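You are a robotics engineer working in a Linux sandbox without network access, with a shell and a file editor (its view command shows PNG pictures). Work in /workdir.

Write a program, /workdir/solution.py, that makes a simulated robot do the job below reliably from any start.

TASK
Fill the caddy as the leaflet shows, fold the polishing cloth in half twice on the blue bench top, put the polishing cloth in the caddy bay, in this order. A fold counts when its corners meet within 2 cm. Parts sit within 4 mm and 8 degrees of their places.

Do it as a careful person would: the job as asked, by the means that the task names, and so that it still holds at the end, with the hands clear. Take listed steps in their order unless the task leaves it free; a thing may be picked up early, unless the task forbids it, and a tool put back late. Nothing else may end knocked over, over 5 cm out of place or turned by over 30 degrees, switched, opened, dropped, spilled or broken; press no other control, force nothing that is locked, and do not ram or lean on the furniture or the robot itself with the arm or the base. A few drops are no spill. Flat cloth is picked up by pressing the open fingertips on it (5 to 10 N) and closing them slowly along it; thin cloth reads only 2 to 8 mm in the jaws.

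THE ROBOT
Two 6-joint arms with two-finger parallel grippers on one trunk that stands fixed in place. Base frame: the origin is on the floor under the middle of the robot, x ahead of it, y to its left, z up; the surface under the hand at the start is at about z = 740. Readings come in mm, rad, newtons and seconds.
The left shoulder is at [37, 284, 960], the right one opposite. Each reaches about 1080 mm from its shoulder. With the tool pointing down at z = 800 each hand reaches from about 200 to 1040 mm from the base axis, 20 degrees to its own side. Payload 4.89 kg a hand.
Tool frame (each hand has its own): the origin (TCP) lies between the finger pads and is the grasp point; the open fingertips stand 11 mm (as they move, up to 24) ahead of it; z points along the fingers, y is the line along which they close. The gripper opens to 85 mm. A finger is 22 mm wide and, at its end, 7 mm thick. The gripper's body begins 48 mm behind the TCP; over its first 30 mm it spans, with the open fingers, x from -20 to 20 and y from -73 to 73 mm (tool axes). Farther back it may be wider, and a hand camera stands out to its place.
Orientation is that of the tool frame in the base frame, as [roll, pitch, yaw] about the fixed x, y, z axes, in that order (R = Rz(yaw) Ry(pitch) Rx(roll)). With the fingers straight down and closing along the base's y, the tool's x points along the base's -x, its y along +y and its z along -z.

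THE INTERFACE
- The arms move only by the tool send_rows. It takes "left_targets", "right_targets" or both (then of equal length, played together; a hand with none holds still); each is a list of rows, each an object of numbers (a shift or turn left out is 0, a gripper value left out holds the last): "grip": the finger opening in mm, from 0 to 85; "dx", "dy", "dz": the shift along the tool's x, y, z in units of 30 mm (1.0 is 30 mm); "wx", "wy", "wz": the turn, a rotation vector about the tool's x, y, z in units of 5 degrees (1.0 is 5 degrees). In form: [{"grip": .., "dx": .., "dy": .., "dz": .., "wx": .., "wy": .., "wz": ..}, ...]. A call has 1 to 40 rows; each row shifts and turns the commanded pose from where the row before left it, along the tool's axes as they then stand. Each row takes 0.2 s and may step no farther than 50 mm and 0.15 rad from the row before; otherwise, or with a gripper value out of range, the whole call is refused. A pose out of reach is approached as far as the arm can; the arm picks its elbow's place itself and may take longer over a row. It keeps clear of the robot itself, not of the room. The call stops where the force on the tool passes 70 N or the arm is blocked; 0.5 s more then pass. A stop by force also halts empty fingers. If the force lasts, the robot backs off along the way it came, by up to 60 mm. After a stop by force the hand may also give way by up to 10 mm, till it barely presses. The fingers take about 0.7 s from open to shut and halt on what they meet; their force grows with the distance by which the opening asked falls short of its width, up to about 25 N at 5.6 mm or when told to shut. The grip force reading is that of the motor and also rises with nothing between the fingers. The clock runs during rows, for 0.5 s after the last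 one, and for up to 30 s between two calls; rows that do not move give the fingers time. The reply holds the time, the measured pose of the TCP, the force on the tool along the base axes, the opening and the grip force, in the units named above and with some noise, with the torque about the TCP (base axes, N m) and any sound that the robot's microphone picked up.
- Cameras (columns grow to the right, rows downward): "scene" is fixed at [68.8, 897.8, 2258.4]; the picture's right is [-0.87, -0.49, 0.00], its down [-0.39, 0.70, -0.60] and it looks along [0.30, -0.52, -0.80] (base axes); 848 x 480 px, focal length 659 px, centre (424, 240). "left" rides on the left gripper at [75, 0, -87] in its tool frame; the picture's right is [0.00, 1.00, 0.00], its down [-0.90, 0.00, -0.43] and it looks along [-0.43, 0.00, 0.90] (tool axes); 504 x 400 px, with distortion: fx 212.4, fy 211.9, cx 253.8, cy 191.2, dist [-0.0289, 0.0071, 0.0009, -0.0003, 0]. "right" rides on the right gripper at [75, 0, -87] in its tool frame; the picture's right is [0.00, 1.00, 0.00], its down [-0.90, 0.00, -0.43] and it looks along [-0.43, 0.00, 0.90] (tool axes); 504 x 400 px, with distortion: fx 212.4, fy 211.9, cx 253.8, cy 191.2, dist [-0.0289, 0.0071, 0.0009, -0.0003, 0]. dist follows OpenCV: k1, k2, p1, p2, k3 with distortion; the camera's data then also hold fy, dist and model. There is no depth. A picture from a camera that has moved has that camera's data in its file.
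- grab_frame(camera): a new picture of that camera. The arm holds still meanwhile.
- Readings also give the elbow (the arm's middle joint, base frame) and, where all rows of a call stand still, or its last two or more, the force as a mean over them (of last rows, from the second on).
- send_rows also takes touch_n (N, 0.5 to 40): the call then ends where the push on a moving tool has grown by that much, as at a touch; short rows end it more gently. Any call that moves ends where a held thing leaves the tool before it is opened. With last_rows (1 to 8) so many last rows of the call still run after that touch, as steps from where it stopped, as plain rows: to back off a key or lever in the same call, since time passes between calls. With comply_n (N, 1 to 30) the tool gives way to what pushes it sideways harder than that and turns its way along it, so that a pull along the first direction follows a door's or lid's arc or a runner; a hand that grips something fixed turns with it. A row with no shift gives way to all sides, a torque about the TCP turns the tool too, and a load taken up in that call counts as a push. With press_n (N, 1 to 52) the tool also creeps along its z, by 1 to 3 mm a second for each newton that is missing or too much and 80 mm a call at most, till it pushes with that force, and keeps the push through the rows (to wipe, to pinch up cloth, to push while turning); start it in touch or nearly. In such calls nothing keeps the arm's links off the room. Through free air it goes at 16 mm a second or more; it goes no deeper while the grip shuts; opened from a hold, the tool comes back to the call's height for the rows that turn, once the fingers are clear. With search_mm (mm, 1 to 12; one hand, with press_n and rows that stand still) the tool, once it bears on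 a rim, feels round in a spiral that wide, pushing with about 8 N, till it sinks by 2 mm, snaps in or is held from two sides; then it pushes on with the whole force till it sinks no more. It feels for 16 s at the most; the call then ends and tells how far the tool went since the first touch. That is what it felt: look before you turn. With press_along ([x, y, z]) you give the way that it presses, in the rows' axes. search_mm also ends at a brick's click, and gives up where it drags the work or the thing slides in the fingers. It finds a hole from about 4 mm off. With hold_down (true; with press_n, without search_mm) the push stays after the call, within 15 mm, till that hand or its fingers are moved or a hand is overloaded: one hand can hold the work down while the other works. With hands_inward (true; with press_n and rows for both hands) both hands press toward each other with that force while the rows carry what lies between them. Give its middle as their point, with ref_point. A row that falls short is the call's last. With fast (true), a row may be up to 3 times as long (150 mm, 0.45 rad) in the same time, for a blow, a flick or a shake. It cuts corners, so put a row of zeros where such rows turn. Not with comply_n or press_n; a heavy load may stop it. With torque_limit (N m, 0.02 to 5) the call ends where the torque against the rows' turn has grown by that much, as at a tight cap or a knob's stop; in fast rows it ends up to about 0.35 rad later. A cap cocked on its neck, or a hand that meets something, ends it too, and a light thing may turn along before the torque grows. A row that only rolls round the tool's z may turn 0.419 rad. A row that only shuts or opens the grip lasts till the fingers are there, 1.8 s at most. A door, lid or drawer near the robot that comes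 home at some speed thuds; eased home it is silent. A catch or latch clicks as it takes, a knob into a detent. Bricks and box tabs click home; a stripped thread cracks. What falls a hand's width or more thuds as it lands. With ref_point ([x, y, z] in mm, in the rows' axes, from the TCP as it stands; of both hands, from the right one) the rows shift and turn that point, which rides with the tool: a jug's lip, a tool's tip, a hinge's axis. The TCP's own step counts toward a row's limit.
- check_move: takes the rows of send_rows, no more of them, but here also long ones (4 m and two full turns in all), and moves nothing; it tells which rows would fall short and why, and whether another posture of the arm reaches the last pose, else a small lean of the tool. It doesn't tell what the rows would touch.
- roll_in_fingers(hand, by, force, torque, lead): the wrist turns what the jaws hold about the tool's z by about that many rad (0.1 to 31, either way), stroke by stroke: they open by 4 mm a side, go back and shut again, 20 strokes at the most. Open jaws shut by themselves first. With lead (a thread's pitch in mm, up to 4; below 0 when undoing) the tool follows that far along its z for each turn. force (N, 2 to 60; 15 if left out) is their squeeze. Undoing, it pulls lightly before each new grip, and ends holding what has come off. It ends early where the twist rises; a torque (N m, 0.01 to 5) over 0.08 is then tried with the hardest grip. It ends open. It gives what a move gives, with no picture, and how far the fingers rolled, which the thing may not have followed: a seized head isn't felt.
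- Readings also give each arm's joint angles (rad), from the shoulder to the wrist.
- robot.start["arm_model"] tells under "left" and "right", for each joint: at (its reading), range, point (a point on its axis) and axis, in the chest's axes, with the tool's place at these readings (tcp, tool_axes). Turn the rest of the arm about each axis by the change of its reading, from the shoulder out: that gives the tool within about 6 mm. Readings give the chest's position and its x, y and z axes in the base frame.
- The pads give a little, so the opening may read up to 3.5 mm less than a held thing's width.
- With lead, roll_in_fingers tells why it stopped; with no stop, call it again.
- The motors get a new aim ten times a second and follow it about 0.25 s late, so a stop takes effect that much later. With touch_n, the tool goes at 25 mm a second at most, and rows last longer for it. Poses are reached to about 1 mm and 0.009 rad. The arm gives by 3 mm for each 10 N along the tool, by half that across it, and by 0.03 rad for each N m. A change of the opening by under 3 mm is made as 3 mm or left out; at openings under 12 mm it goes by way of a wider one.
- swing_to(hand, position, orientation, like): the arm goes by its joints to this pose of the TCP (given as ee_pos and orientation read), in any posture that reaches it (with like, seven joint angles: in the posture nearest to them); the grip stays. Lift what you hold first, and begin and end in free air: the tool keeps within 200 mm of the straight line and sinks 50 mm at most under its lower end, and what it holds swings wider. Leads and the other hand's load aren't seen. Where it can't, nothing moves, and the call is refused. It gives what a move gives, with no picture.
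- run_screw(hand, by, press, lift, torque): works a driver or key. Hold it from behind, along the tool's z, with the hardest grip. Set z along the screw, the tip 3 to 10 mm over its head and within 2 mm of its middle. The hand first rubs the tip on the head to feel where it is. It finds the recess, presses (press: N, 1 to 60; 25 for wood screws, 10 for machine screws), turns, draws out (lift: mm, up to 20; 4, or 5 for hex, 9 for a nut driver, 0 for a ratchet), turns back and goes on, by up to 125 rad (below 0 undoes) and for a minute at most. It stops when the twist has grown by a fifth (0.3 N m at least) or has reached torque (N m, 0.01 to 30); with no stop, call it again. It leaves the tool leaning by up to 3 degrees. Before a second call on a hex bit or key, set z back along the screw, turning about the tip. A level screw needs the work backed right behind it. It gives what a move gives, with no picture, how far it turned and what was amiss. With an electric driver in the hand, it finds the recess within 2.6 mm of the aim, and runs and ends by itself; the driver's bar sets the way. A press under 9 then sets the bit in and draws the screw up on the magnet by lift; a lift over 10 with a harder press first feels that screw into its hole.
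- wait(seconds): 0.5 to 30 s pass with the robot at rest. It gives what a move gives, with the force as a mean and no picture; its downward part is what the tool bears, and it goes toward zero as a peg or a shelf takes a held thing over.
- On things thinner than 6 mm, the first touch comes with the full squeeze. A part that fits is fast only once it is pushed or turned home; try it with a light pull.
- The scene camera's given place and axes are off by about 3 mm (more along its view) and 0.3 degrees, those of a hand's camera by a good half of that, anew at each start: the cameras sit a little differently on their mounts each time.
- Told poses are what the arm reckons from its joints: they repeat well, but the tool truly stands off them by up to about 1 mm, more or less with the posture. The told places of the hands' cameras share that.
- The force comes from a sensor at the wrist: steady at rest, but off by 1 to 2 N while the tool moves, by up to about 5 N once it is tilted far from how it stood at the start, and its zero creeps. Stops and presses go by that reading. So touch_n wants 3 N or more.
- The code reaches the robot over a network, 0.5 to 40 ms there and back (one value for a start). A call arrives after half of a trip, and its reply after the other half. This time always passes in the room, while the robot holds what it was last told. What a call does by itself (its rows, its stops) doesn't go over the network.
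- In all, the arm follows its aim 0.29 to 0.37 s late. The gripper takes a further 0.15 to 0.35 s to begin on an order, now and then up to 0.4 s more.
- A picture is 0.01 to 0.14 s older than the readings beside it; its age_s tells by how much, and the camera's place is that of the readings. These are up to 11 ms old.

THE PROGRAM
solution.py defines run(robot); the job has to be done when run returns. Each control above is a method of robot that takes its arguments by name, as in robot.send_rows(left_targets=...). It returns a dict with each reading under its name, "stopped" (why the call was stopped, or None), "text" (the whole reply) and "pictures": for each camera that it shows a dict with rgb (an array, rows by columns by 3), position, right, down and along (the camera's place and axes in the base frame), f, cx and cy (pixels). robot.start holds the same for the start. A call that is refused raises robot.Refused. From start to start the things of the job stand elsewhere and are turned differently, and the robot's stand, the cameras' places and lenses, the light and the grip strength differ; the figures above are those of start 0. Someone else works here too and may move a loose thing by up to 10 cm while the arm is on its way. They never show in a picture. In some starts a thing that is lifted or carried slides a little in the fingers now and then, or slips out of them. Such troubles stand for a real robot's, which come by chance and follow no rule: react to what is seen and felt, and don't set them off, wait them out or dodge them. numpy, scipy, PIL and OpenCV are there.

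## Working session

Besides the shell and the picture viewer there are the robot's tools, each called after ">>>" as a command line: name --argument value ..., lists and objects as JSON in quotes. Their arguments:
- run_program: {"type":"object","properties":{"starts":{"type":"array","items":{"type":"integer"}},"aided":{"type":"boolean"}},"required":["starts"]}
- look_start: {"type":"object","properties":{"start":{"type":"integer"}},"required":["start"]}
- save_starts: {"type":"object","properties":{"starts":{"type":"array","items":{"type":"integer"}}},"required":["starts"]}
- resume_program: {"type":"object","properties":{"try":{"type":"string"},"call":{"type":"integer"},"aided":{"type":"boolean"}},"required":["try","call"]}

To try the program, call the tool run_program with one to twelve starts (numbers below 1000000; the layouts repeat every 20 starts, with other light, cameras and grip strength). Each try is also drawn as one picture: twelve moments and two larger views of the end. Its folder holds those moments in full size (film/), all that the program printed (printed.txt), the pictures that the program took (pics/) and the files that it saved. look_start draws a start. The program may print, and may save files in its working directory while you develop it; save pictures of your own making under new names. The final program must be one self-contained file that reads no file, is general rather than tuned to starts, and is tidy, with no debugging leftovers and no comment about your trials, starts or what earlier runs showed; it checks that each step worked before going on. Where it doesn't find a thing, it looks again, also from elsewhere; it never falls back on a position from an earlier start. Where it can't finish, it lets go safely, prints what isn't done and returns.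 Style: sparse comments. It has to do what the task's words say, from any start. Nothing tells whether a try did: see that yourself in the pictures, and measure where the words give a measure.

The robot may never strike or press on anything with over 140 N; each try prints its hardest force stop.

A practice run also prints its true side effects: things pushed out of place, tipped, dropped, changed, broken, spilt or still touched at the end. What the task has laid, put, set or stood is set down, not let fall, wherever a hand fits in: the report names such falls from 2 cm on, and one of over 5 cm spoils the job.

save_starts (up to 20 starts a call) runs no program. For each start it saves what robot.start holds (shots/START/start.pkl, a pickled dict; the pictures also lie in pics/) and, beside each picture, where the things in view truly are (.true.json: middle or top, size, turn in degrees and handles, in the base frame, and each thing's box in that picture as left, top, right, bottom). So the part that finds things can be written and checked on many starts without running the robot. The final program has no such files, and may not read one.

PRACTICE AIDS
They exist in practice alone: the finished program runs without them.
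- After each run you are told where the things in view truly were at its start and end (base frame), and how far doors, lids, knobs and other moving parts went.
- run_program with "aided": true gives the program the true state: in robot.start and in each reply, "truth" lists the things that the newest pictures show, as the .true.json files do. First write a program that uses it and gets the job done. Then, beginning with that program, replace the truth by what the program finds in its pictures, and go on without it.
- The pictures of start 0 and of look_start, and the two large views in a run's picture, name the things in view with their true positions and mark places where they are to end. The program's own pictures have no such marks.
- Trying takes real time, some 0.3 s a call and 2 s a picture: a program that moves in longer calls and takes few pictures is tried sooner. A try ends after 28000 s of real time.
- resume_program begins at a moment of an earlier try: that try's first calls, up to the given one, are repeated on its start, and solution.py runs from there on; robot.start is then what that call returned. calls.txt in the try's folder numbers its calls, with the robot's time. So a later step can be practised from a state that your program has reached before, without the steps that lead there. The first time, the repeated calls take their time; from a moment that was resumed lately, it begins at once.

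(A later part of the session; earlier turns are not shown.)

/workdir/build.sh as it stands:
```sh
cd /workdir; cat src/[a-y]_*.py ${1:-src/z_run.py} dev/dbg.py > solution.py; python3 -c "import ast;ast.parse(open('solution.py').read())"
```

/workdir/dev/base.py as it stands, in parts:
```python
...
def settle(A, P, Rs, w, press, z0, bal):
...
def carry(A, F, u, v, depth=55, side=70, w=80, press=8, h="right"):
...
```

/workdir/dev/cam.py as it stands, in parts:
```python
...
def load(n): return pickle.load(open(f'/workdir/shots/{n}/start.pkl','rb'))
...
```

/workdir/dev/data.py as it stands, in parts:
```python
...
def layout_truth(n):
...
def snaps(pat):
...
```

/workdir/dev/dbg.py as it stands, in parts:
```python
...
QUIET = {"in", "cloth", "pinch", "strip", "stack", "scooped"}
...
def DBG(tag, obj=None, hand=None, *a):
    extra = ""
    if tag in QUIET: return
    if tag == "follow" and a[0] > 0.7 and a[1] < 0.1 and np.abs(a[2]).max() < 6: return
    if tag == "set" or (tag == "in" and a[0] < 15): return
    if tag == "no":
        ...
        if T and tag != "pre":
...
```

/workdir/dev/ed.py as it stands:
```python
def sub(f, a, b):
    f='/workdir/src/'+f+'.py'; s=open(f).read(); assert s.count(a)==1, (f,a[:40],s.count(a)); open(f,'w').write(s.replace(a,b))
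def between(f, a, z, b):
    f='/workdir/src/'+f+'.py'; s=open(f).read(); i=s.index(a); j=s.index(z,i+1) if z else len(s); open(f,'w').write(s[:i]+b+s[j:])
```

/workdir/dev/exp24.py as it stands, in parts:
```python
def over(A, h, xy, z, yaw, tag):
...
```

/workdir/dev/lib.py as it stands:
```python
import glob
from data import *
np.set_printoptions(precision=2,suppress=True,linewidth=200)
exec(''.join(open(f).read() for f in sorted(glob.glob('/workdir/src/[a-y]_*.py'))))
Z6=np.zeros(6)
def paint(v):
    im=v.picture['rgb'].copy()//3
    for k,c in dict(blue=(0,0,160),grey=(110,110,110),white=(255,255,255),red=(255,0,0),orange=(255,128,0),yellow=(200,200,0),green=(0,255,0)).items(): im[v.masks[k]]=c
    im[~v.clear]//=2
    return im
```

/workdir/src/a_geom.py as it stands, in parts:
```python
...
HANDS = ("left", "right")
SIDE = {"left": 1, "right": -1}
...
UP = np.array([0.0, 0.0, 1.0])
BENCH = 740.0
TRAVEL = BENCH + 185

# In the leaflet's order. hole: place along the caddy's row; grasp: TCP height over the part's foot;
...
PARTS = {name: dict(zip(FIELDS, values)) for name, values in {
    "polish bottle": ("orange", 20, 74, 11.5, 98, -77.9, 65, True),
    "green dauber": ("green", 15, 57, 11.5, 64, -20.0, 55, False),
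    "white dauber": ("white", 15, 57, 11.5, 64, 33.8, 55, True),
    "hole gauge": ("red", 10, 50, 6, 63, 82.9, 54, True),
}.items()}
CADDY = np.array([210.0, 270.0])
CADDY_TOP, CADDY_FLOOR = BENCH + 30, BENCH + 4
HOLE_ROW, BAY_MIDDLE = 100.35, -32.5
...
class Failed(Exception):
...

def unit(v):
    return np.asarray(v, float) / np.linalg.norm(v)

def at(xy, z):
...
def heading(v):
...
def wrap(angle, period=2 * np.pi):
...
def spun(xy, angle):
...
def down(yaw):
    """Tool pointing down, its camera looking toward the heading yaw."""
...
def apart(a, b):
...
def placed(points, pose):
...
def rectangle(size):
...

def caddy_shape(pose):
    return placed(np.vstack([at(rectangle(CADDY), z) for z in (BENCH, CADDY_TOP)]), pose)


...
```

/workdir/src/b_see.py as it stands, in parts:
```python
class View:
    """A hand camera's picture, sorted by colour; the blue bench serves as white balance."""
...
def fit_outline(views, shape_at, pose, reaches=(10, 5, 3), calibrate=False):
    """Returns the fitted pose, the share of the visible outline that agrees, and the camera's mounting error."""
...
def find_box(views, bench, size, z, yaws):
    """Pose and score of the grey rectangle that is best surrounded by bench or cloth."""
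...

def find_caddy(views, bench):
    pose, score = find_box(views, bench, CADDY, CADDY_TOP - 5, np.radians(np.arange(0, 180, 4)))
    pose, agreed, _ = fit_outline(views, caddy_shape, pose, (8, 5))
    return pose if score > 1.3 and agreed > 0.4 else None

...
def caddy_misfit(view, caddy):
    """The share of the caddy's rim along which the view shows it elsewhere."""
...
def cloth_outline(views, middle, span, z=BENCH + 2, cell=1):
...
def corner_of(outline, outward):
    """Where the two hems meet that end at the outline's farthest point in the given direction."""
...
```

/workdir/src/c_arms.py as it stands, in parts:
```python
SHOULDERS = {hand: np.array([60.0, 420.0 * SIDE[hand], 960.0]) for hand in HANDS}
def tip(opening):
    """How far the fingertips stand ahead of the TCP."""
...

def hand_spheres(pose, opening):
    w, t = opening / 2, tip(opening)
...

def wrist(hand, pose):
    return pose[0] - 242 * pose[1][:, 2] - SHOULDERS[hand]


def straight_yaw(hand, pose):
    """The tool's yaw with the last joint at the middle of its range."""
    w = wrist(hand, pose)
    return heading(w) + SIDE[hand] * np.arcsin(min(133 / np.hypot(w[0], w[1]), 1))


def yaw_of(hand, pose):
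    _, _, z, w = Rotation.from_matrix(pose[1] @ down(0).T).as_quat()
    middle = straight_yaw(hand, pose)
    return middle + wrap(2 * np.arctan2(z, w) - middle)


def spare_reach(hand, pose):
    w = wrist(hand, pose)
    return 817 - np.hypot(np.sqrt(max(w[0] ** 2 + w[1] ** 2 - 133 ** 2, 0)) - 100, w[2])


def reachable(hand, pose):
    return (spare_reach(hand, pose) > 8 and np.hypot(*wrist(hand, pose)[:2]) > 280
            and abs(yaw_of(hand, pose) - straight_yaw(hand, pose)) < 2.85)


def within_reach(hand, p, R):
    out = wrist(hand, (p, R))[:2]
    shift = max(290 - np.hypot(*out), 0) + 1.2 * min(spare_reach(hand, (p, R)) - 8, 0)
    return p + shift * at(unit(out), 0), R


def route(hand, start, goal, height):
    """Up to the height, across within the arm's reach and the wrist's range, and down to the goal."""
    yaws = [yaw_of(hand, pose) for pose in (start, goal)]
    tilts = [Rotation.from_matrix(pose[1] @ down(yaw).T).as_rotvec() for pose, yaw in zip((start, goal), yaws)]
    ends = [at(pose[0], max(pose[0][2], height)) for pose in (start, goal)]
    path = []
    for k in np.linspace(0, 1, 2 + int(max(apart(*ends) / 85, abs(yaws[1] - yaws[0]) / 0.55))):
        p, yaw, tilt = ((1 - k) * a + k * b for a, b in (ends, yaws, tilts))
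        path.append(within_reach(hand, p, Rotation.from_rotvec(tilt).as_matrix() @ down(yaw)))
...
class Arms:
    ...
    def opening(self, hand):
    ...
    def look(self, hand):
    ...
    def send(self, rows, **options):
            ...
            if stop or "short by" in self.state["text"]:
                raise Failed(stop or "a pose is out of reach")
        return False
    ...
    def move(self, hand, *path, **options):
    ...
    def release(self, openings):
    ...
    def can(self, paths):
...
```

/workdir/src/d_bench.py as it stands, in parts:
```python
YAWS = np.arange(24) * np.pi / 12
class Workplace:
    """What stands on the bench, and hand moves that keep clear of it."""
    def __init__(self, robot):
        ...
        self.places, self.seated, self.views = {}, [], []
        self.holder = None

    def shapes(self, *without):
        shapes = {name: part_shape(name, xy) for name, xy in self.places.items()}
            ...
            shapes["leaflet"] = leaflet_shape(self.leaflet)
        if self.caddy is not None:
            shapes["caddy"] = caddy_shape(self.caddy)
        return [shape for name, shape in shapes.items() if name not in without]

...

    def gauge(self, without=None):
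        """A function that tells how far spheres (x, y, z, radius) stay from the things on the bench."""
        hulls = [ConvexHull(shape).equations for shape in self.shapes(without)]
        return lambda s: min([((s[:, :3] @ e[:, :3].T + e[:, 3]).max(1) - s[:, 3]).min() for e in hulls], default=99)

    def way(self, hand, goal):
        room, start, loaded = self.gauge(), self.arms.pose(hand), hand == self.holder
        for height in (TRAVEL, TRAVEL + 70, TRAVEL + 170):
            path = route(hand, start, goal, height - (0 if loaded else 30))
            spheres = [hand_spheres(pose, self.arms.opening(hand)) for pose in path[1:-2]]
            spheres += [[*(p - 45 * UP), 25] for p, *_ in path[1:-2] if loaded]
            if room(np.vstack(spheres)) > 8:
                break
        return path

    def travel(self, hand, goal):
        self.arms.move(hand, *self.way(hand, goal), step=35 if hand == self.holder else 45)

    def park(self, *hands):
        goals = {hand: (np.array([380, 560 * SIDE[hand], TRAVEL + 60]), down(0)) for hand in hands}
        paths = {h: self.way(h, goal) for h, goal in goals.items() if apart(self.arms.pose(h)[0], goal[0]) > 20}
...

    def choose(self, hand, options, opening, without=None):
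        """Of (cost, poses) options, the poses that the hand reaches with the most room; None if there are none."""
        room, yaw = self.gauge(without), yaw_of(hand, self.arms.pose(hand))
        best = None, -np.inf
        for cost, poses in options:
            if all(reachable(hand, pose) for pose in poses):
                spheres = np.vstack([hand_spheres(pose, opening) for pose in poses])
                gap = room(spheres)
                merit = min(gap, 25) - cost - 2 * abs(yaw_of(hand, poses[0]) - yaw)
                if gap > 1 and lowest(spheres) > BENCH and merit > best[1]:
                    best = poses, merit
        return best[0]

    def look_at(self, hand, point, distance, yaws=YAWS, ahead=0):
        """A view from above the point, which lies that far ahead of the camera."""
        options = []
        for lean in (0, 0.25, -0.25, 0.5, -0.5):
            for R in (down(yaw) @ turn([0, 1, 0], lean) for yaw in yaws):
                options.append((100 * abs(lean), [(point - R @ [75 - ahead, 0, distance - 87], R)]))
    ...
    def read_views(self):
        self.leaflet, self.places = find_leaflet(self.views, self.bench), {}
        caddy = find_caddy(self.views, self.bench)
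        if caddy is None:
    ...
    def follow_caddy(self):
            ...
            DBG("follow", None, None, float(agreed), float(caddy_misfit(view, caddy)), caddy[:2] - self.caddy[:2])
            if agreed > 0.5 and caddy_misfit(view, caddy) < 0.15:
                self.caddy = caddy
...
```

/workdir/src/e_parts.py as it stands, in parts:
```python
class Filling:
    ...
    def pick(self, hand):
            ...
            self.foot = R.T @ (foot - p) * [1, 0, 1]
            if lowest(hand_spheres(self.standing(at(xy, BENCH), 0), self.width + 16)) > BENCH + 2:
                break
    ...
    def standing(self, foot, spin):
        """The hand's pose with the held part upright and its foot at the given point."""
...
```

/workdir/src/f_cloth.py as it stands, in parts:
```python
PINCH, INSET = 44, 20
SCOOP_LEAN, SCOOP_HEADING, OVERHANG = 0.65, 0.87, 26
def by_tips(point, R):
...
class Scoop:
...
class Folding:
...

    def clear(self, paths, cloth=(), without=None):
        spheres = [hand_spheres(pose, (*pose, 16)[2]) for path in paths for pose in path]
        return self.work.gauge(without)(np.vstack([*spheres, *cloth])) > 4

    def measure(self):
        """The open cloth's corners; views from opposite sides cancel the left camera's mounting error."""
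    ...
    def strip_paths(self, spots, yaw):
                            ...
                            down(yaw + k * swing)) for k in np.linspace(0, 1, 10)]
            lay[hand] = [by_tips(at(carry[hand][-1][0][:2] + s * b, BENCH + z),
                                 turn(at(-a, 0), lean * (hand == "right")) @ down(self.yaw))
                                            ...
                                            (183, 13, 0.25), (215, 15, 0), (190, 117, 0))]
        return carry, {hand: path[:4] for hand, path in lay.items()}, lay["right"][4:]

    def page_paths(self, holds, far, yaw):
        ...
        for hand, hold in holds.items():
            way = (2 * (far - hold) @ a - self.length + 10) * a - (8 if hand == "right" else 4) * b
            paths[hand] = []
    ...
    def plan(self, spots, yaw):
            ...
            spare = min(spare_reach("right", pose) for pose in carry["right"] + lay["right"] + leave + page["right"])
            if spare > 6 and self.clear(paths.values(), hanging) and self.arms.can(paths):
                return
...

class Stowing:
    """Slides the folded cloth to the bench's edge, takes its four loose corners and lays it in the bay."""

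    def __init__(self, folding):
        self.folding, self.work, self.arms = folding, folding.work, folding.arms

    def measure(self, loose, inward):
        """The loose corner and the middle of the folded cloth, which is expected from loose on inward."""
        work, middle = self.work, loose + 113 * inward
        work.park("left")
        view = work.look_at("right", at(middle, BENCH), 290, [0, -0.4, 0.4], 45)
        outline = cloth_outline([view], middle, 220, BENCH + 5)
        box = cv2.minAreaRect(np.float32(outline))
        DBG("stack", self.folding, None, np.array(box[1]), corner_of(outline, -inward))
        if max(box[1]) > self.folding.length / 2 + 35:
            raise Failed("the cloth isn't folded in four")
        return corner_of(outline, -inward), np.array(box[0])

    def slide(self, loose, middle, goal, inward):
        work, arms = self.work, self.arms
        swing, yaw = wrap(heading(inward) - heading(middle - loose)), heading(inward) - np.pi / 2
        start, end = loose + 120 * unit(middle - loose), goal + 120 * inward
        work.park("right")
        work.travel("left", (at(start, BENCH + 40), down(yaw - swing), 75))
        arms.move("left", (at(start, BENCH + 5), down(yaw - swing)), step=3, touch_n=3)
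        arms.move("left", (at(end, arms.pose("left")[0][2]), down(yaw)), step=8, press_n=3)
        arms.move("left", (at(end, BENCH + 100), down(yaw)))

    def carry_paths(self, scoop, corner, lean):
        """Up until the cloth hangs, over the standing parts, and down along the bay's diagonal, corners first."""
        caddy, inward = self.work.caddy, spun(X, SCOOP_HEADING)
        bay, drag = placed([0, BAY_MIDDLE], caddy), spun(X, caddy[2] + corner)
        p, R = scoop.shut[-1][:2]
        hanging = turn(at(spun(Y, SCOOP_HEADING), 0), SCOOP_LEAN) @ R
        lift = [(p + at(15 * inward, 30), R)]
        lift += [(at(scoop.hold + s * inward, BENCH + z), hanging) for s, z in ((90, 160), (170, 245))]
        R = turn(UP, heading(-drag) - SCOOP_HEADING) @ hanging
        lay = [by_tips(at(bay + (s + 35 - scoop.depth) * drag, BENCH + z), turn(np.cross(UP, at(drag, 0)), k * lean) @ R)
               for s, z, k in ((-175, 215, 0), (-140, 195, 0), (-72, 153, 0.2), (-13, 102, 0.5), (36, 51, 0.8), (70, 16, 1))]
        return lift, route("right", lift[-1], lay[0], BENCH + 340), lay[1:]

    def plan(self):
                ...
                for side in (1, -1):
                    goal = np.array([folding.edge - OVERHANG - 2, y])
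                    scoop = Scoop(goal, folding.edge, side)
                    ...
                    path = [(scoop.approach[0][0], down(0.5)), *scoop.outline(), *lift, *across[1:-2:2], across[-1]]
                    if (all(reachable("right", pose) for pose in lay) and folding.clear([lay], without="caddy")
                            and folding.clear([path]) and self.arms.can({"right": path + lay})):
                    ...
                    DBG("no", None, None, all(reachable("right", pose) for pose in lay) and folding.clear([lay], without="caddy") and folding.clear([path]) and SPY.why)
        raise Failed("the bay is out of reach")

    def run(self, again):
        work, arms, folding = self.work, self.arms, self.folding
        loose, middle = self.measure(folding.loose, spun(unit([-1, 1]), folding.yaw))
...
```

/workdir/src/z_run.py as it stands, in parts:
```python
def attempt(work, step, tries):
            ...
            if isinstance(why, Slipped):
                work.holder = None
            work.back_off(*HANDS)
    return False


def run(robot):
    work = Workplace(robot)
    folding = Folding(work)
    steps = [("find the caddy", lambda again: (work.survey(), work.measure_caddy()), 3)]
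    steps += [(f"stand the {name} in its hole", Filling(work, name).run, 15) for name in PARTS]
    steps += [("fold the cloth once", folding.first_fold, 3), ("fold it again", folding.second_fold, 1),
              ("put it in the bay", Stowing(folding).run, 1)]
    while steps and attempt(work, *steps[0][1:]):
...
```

View /workdir/runs/036_start49/film.png

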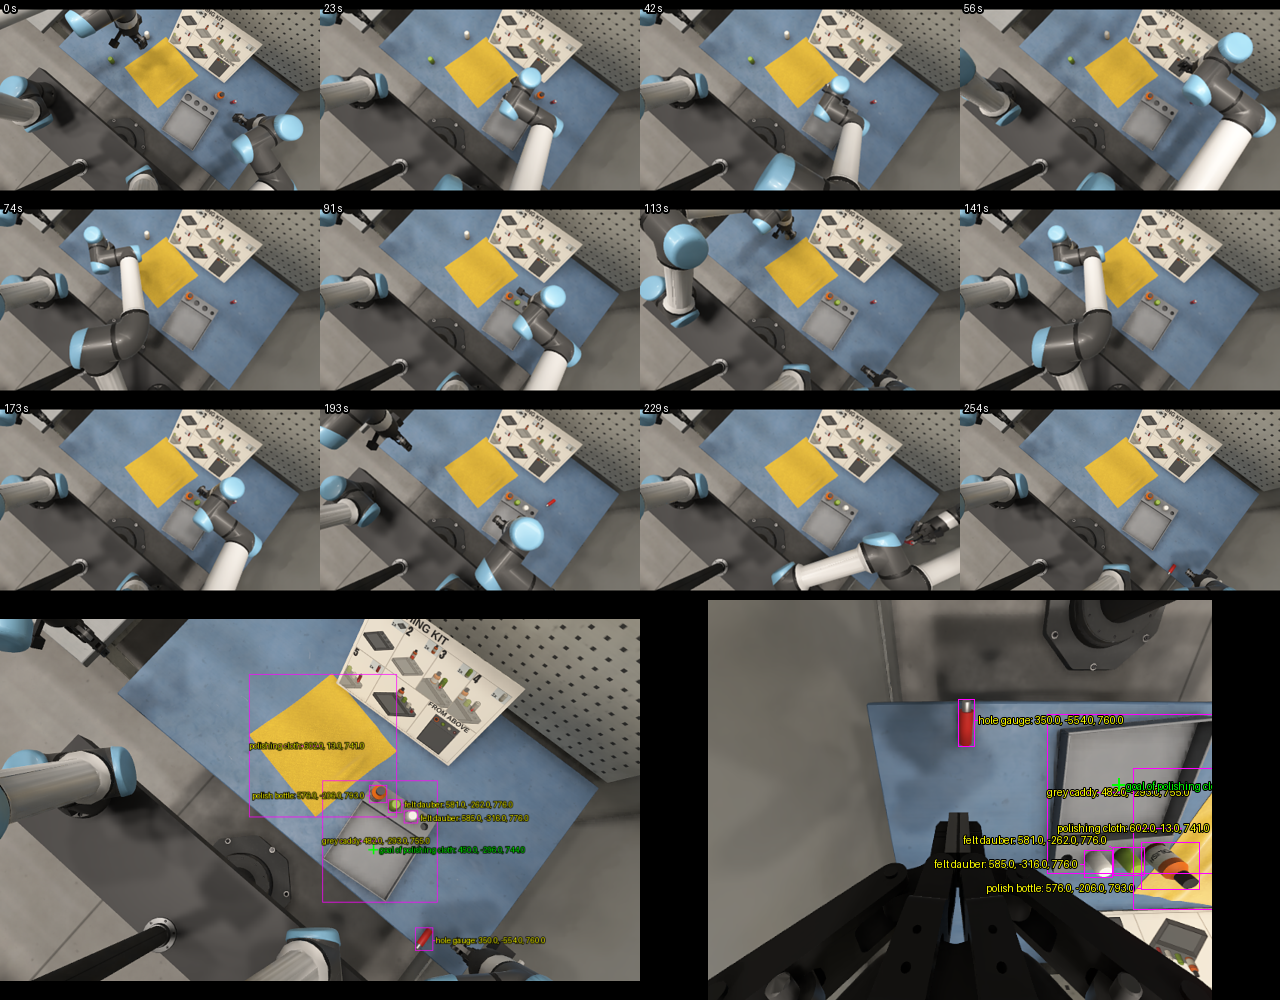

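```bash
cd /workdir; python3 - <<'EOF'
exec(open('dev/ed.py').read())
between('c_arms','def hand_spheres(','def within_reach','''def wrist(hand, pose):
    return pose[0] - 242 * pose[1][:, 2] - SHOULDERS[hand]


def straight_yaw(hand, pose):
    """The arm's heading: the tool's yaw with the last joint at the middle of its range."""
    w = wrist(hand, pose)
    return heading(w) + SIDE[hand] * np.arcsin(min(133 / np.hypot(w[0], w[1]), 1))


def yaw_of(hand, pose):
    _, _, z, w = Rotation.from_matrix(pose[1] @ down(0).T).as_quat()
    middle = straight_yaw(hand, pose)
    return middle + wrap(2 * np.arctan2(z, w) - middle)


def wrist_axle(hand, pose):
    """Both ends of the axle at the forearm's end, from the shoulder; the second lies in the arm's plane."""
    across = at(spun(Y, straight_yaw(hand, pose)), 0)
    inner = wrist(hand, pose) - 100 * unit(np.cross(pose[1][:, 2], across))
    return np.array([inner, inner + 133 * SIDE[hand] * across])


def spare_reach(hand, pose):
    return 817 - np.linalg.norm(wrist_axle(hand, pose)[1])


def reachable(hand, pose):
    return (spare_reach(hand, pose) > 8 and np.hypot(*wrist(hand, pose)[:2]) > 280
            and abs(yaw_of(hand, pose) - straight_yaw(hand, pose)) < 2.85)


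def hand_spheres(hand, pose, opening):
    """Spheres (x, y, z, radius) that cover fingers, gripper, camera and wrist."""
    w, t = opening / 2, tip(opening)
    finger = [(x, w + 4, t - 4, 4) for x in (-7, 7)] + [(x, w + 8, t - 27, 8) for x in (-4, 4)]
    finger += [(0, w + 15, t - 52, 15), (0, w + 13, -66, 20), (0, 22, -68, 20)]
    body = [(0, 0, -68, 20), (0, 0, -110, 42), (0, 0, -160, 45), (0, 0, -205, 45), (0, 0, -242, 60),
            (-42, 0, -122, 20), (80, 0, -100, 25), (52, 0, -112, 14)]
    spheres = np.vstack([finger, np.array(finger) * [1, -1, 1, 1], body])
    return np.r_[np.c_[pose[0] + spheres[:, :3] @ pose[1].T, spheres[:, 3]],
                 np.c_[SHOULDERS[hand] + wrist_axle(hand, pose), [75, 75]]]


def lowest(spheres):
    return (spheres[:, 2] - spheres[:, 3]).min()


''')
sub('c_arms','raise Failed(stop or "a pose is out of reach")','raise Blocked(stop or "a pose is out of reach")')
sub('a_geom','''def unit(''','''class Blocked(Failed):
    pass


def unit(''')
sub('a_geom','TRAVEL = BENCH + 185\n','')
between('d_bench','    def gauge(','    def travel','''    def gauge(self, without=None):
        """A function that tells how far spheres stay from the things on the bench and the wall behind it."""
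        shapes = self.shapes(without)
        if self.bench is not None:
            shapes.append(box_shape((100, 3000), 900, (self.bench[0][0] + BENCH_DEPTH + 50, 0, 0)))
        hulls = [ConvexHull(shape).equations for shape in shapes]
        return lambda s: min([((s[:, :3] @ e[:, :3].T + e[:, 3]).max(1) - s[:, 3]).min() for e in hulls], default=99)

    def way(self, hand, goal):
        room, start, loaded = self.gauge(), self.arms.pose(hand), hand == self.holder
        for height in (145, 185, 250, 340):
            path = route(hand, start, goal, BENCH + height)
            spheres = [hand_spheres(hand, pose, self.arms.opening(hand)) for pose in path[1:-2]]
            spheres += [[*(p - 45 * UP), 25] for p, *_ in path[1:-2] if loaded]
            if room(np.vstack(spheres)) > 12:
                break
        return path

''')
sub('d_bench','TRAVEL + 60','BENCH + 245')
between('d_bench','    def choose(','    def look_at','''    def choose(self, hand, options, opening, without=None):
        """Of (cost, poses) options, the poses that the hand reaches with the most room; None if there are none."""
        room, yaw, ranked = self.gauge(without), yaw_of(hand, self.arms.pose(hand)), []
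        for cost, poses in options:
            p, R = poses[0]
            shunned = any(apart(p, q) < 60 and np.linalg.norm(R - S) < 0.8 for q, S in self.shunned)
            if not shunned and all(reachable(hand, pose) for pose in poses):
                spheres = np.vstack([hand_spheres(hand, pose, opening) for pose in poses])
                gap = room(spheres)
                if gap > 1 and lowest(spheres) > BENCH:
                    ranked.append((cost + 2 * abs(yaw_of(hand, poses[0]) - yaw) - min(gap, 25), poses))
        for _, poses in sorted(ranked, key=lambda option: option[0])[:12]:
            if poses[0][1][2, 2] < -0.99 or self.arms.can({hand: self.way(hand, poses[0]) + poses[1:]}):
                self.chosen = poses[:1]
                return poses
        return None

''')
sub('d_bench','''        self.holder = None

''','''        self.holder, self.chosen, self.shunned = None, [], []

''')
sub('d_bench','if agreed > 0.5 and caddy_misfit(view, caddy) < 0.15:','if agreed - caddy_misfit(view, caddy) > 0.5:')
sub('a_geom','''def caddy_shape(pose):
    return placed(np.vstack([at(rectangle(CADDY), z) for z in (BENCH, CADDY_TOP)]), pose)
''','''def box_shape(size, height, pose):
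    return placed(np.vstack([at(rectangle(size), BENCH + z) for z in (0, height)]), pose)


def caddy_shape(pose):
    return box_shape(CADDY, CADDY_TOP - BENCH, pose)
''')
sub('a_geom','BENCH = 740.0\n','BENCH, BENCH_DEPTH = 740.0, 690.0\n')
sub('e_parts','hand_spheres(self.standing(at(xy, BENCH), 0), self.width + 16))','hand_spheres(hand, self.standing(at(xy, BENCH), 0), self.width + 16)[:-2])')
between('f_cloth','    def clear(','    def measure','''    def clear(self, paths, cloth=(), without=None):
        spheres = [hand_spheres(hand, pose, (*pose, 16)[2]) for hand, path in paths.items() for pose in path]
        return self.work.gauge(without)(np.vstack([*spheres, *cloth])) > 4

''')
sub('f_cloth','self.clear(paths.values(), hanging)','self.clear(paths, hanging)')
sub('f_cloth','- self.length + 10) * a - (8 if hand == "right" else 4) * b','- self.length) * a - 5 * b')
sub('f_cloth','folding.edge - OVERHANG - 2','folding.edge - OVERHANG - 5')
between('f_cloth','                    if (all(reachable("right", pose) for pose in lay)','        raise Failed("the bay is out','''                    if (all(reachable("right", pose) for pose in lay) and folding.clear({"right": lay}, without="caddy")
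                            and folding.clear({"right": path}) and self.arms.can({"right": path + lay})):
                        DBG("stow plan", None, None, corner, lean, y, side)
                        return goal, side, corner, lean
''')
sub('z_run','''                work.holder = None
''','''                work.holder = None
            if isinstance(why, Blocked):
                work.shunned += work.chosen
''')
s=open('dev/dbg.py').read().replace('''    if tag in QUIET: return
''','''    if tag == "cloth": SPY.idx = [0, 3, 1, 2]
    if tag in QUIET: return
''').replace('a[0] > 0.7 and a[1] < 0.1 and','a[0] - a[1] > 0.55 and'); open('dev/dbg.py','w').write(s)
EOF
sh build.sh; cd dev; python3 - <<'EOF'
from lib import *
# check the wrist model against joint readings
err=[]
for n,name,p,r in snaps('03[16]_start[23459]*/snap'):
    st=r['state']
    for h in HANDS:
        pose=(np.array(st[h+'_ee_pos']),Rotation.from_euler('xyz',st[h+'_orientation']).as_matrix()); q=st[h+'_joint angles']
        d=np.sqrt(425**2+392**2+2*425*392*np.cos(q[3])); err.append([817-spare_reach(h,pose)-d, straight_yaw(h,pose)-q[0], pose[1][2,2]])
err=np.array(err); print(err.min(0),err.max(0))
class FakeRobot:
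    start=load(0)
DBG=lambda *a: print(np.round(a[3:],2),end=' ')
import lib; lib.DBG=DBG
for n in range(20):
    T=layout_truth(n); w=Workplace(FakeRobot); w.caddy=np.array(T['caddy']); w.seated=list(PARTS); w.bench=np.array([[T['xe'],T['by']-650],[T['xe']+700,T['by']+650]])
    w.leaflet=np.array([T['xe']+475,T['by'],0]); w.arms.can=lambda p: True
    f=Folding(w); f.edge=T['xe']; c=T['cloth'][:,:2]; nl,nr,fr,fl=c
    ahead,left=(fl+fr-nl-nr)/2,(nl+fl-nr-fr)/2; f.width=f.length=320
    spots = {hand: c.mean(0) + SIDE[hand] * (left / 2 - INSET * unit(left)) for hand in HANDS}
    try: f.plan(spots,heading(ahead)-np.pi/2); print(n,f.corner[1],f.yaw,end=' '); Stowing(f).plan(); print(end='; ')
    except Failed as e: print(n,e)
EOF
```

```text
[-0.65 -0.96 -1.  ] [ 1.02  1.62 -0.41]
0 30.0 -0.15 [ 0.79  0.5  70.   -1.  ] ; 1 30.0 -0.15 [ 0.79  0.5  70.    1.  ] ; 2 5.0 -0.25 [ 0.79  0.5  45.    1.  ] ; 3 30.0 -0.15 [ 0.79  0.5  70.    1.  ] ; 4 30.0 -0.15 [ 0.79  0.5  70.    1.  ] ; 5 30.0 -0.15 [ 0.79  0.5  70.   -1.  ] ; 6 30.0 -0.15 [ 0.79  0.5  70.    1.  ] ; 7 30.0 0.05 [ 0.79  0.5  70.    1.  ] ; 8 30.0 -0.15 [ 0.79  0.5  70.    1.  ] ; 9 30.0 -0.15 [ 0.79  0.5  70.    1.  ] ; 10 30.0 -0.15 [ 0.79  0.5  70.    1.  ] ; 11 30.0 -0.15 [ 0.79  0.5  70.    1.  ] ; 12 55.0 -0.15 [ 0.79  0.5  95.    1.  ] ; 13 30.0 -0.15 [ 0.79  0.5  70.    1.  ] ; 14 30.0 -0.15 [ 0.79  0.5  70.    1.  ] ; 15 30.0 -0.15 [ 0.79  0.5  70.   -1.  ] ; 16 30.0 -0.15 [ 0.79  0.5  70.    1.  ] ; 17 30.0 -0.15 [ 0.79  0.5  70.    1.  ] ; 18 30.0 -0.15 [ 0.79  0.5  70.    1.  ] ; 19 80.0 -0.15 [  0.79   0.5  120.    -1.  ] ; 
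```

```bash
cd /workdir/dev; python3 - <<'EOF'
from lib import *
for d in sorted(glob.glob('/workdir/runs/03[016]_start*')):
    S=list(snaps(d.split('/')[-1]+'/snap'))
    n,name,p,r=S[-2]
    if r['state']['right_opening']>8: continue
    k=r['known']['grey caddy'][0]; T=layout_truth(n); bench=np.array([[T['xe'],T['by']-650],[T['xe']+700,T['by']+650]])
    true=np.r_[k['centre'][:2],np.radians(k['yaw'])]
    v=View(p,3,Z6); pose,score=find_box([v],bench,CADDY,CADDY_TOP-5,np.radians(np.arange(0,180,4))); q,ag,_=fit_outline([v],caddy_shape,pose,(8,5))
    print(n,f"misfit {caddy_misfit(v,true):.2f} score {score:.2f} agreed {ag:.2f}",q[:2]-true[:2],round(wrap(q[2]-true[2],np.pi),2))
EOF
```

```text
26 misfit 0.12 score 1.44 agreed 0.56 [-1.88 -0.44] -0.01
27 misfit 0.08 score 1.37 agreed 0.73 [-5.22 -0.09] -0.01
53 misfit 0.03 score 1.44 agreed 0.69 [ 0.9  -4.03] -0.0
20 misfit 0.21 score 1.54 agreed 0.81 [-4.22  2.07] 0.01
22 misfit 0.11 score 1.44 agreed 0.66 [ 2.28 -5.78] 0.01
26 misfit 0.08 score 1.40 agreed 0.60 [-1.76 -0.48] -0.01
32 misfit 0.16 score 1.41 agreed 0.63 [-4.69 -0.66] -0.01
39 misfit 0.08 score 1.53 agreed 0.68 [ 1.2  -1.58] -0.0
41 misfit 0.04 score 1.39 agreed 0.51 [-2.67 -2.17] 0.02
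43 misfit 0.07 score 1.37 agreed 0.56 [-0.73 -3.4 ] -0.01
44 misfit 0.13 score 1.42 agreed 0.65 [1.99 3.24] 0.0
45 misfit 0.14 score 1.51 agreed 0.48 [-0.12  4.84] -0.0
48 misfit 0.16 score 1.40 agreed 0.66 [-2.73  1.66] -0.02
50 misfit 0.02 score 1.37 agreed 0.64 [-1.39  2.7 ] -0.01
51 misfit 0.03 score 1.42 agreed 0.66 [2.04 2.7 ] 0.01
54 misfit 0.02 score 1.45 agreed 0.67 [-1.05  0.72] 0.01
```

```bash
cd /workdir; python3 - <<'EOF'
exec(open('dev/ed.py').read())
sub('b_see','''def find_caddy(views, bench):
    pose, score = find_box(views, bench, CADDY, CADDY_TOP - 5, np.radians(np.arange(0, 180, 4)))
''','''def find_caddy(views, bench, before):
    """The caddy's pose; of its two ways round, the one nearer to its pose before."""
    yaws = np.radians(np.arange(-90, 90, 4)) + (0 if before is None else before[2])
    pose, score = find_box(views, bench, CADDY, CADDY_TOP - 5, yaws)
''')
sub('b_see','score > 1.3','score > 1.2')
sub('d_bench','find_caddy(self.views, self.bench)','find_caddy(self.views, self.bench, self.caddy)')
sub('d_bench','''        if self.caddy is not None:
            caddy[2] = self.caddy[2] + wrap(caddy[2] - self.caddy[2], np.pi)
''','')
between('f_cloth','            lay[hand] = [by_tips','        return carry','''            lay[hand] = [by_tips(at(carry[hand][-1][0][:2] + s * b, BENCH + z), down(self.yaw))
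                         for s, z in ((0, 142), (60, 122), (130, 67), (175, 7), (183, 13), (215, 15), (190, 117))]
''')
between('f_cloth','class Stowing','    def carry_paths','''class Stowing:
    """Slides the folded cloth to the bench's edge, takes its four loose corners and lays it in the bay."""

    def __init__(self, folding):
        self.folding, self.work, self.arms = folding, folding.work, folding.arms
        self.loose = self.middle = None

    def measure(self):
        """Updates the places of the folded cloth's loose corner and middle."""
        self.work.park("left")
        view = self.work.look_at("right", at(self.middle, BENCH), 340, [0, -0.4, 0.4], 70)
        outline = cloth_outline([view], self.middle, 240, BENCH + 5)
        middle, size, _ = cv2.minAreaRect(np.float32(outline))
        if max(size) > self.folding.length / 2 + 35:
            raise Failed("the cloth isn't folded in four")
        self.loose, self.middle = corner_of(outline, self.loose - self.middle), np.array(middle)
        DBG("stack", self.folding, None, np.array(size), self.loose)

    def slide(self, hand, start, end):
        """Presses lightly on the cloth with the open fingertips and takes it along."""
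        arms = self.arms
        self.work.travel(hand, (at(start[0], BENCH + 50), start[1], 75))
        arms.move(hand, (at(start[0], BENCH + 5), start[1]), step=3, touch_n=3)
        arms.move(hand, (at(end[0], arms.pose(hand)[0][2]), end[1]), step=8, press_n=3)
        arms.move(hand, (at(end[0], BENCH + 100), end[1]))

    def bring_to(self, goal):
        inward, yaw = spun(X, SCOOP_HEADING), SCOOP_HEADING - np.pi / 2
        for _ in range(4):
            diagonal = unit(self.middle - self.loose)
            self.work.park("right")
            self.slide("left", (self.loose + 120 * diagonal, down(heading(diagonal) - np.pi / 2)),
                       (goal + 120 * inward, down(yaw)))
            self.loose, self.middle = goal, goal + 113 * inward
            self.measure()
            if np.all(np.abs(self.loose - goal) < [7, 20]):
                return
        raise Failed("the cloth doesn't slide to the edge")

''')
between('f_cloth','''    def run(self, again):
        work, arms, folding''',None,'''    def settle(self):
        """Checks that the cloth lies within the bay's walls, and draws it off a wall that it hangs over."""
        work = self.work
        for _ in range(3):
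            bay, yaw = placed([0, BAY_MIDDLE], work.caddy), work.caddy[2]
            outline = cloth_outline([work.look_at("right", at(bay, BENCH), 340, ahead=55)], bay, 220, BENCH + 12)
            local = spun(outline - bay, -yaw)
            DBG("bay", self.folding, None, local.min(0), local.max(0))
            if np.all(np.abs(local) < BAY / 2 + 12):
                return
            off = spun(local.min(0) + local.max(0), yaw) / 2
            options = [(0, [(at(xy, BENCH + 28), down(k)) for xy in (bay + off / 2, bay - off / 2)]) for k in YAWS]
            poses = work.choose("right", options, 75, "caddy")
            if poses is None or np.linalg.norm(off) > 80:
                break
            self.slide("right", *poses)
        raise Failed("the cloth doesn't lie within the bay")

    def run(self, again):
        work, arms, folding = self.work, self.arms, self.folding
        if not again:
            self.loose, self.middle = folding.loose, folding.loose + spun([-80, 80], folding.yaw)
        self.measure()
        goal, side, corner, lean = self.plan()
        self.bring_to(goal)
        scoop = Scoop(self.loose, folding.edge, side)
        if not scoop.run(work):
            raise Failed("the corners aren't in the jaws")
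        DBG("scooped4", folding, "right", int(scoop.depth))
        lift, across, lay = self.carry_paths(scoop, corner, lean)
        arms.move("right", *lift, step=15)
        arms.move("right", *across, step=25)
        caddy = find_caddy([arms.look("right")], work.bench, work.caddy)
        if caddy is not None and apart(caddy, work.caddy) > 12:
            work.caddy = caddy
            _, across, lay = self.carry_paths(scoop, corner, lean)
            arms.move("right", across[-1], step=15)
        arms.move("right", *lay, step=12)
        arms.release({"right": 20})
        p, R = lay[-1]
        arms.move("right", (p - 50 * R[:, 2], R), (p - 50 * R[:, 2] + 70 * UP, R), step=15)


''')
sub('a_geom','CADDY = np.array([210.0, 270.0])','CADDY, BAY = np.array([210.0, 270.0]), np.array([200.0, 195.0])')
sub('z_run','''    folding = Folding(work)
''','''    folding = Folding(work)
    stowing = Stowing(folding)
''')
sub('z_run','("put it in the bay", Stowing(folding).run, 1)]','("put it in the bay", stowing.run, 3), ("settle it there", lambda again: stowing.settle(), 1)]')
EOF
sh build.sh
```

```text
(no output)
```

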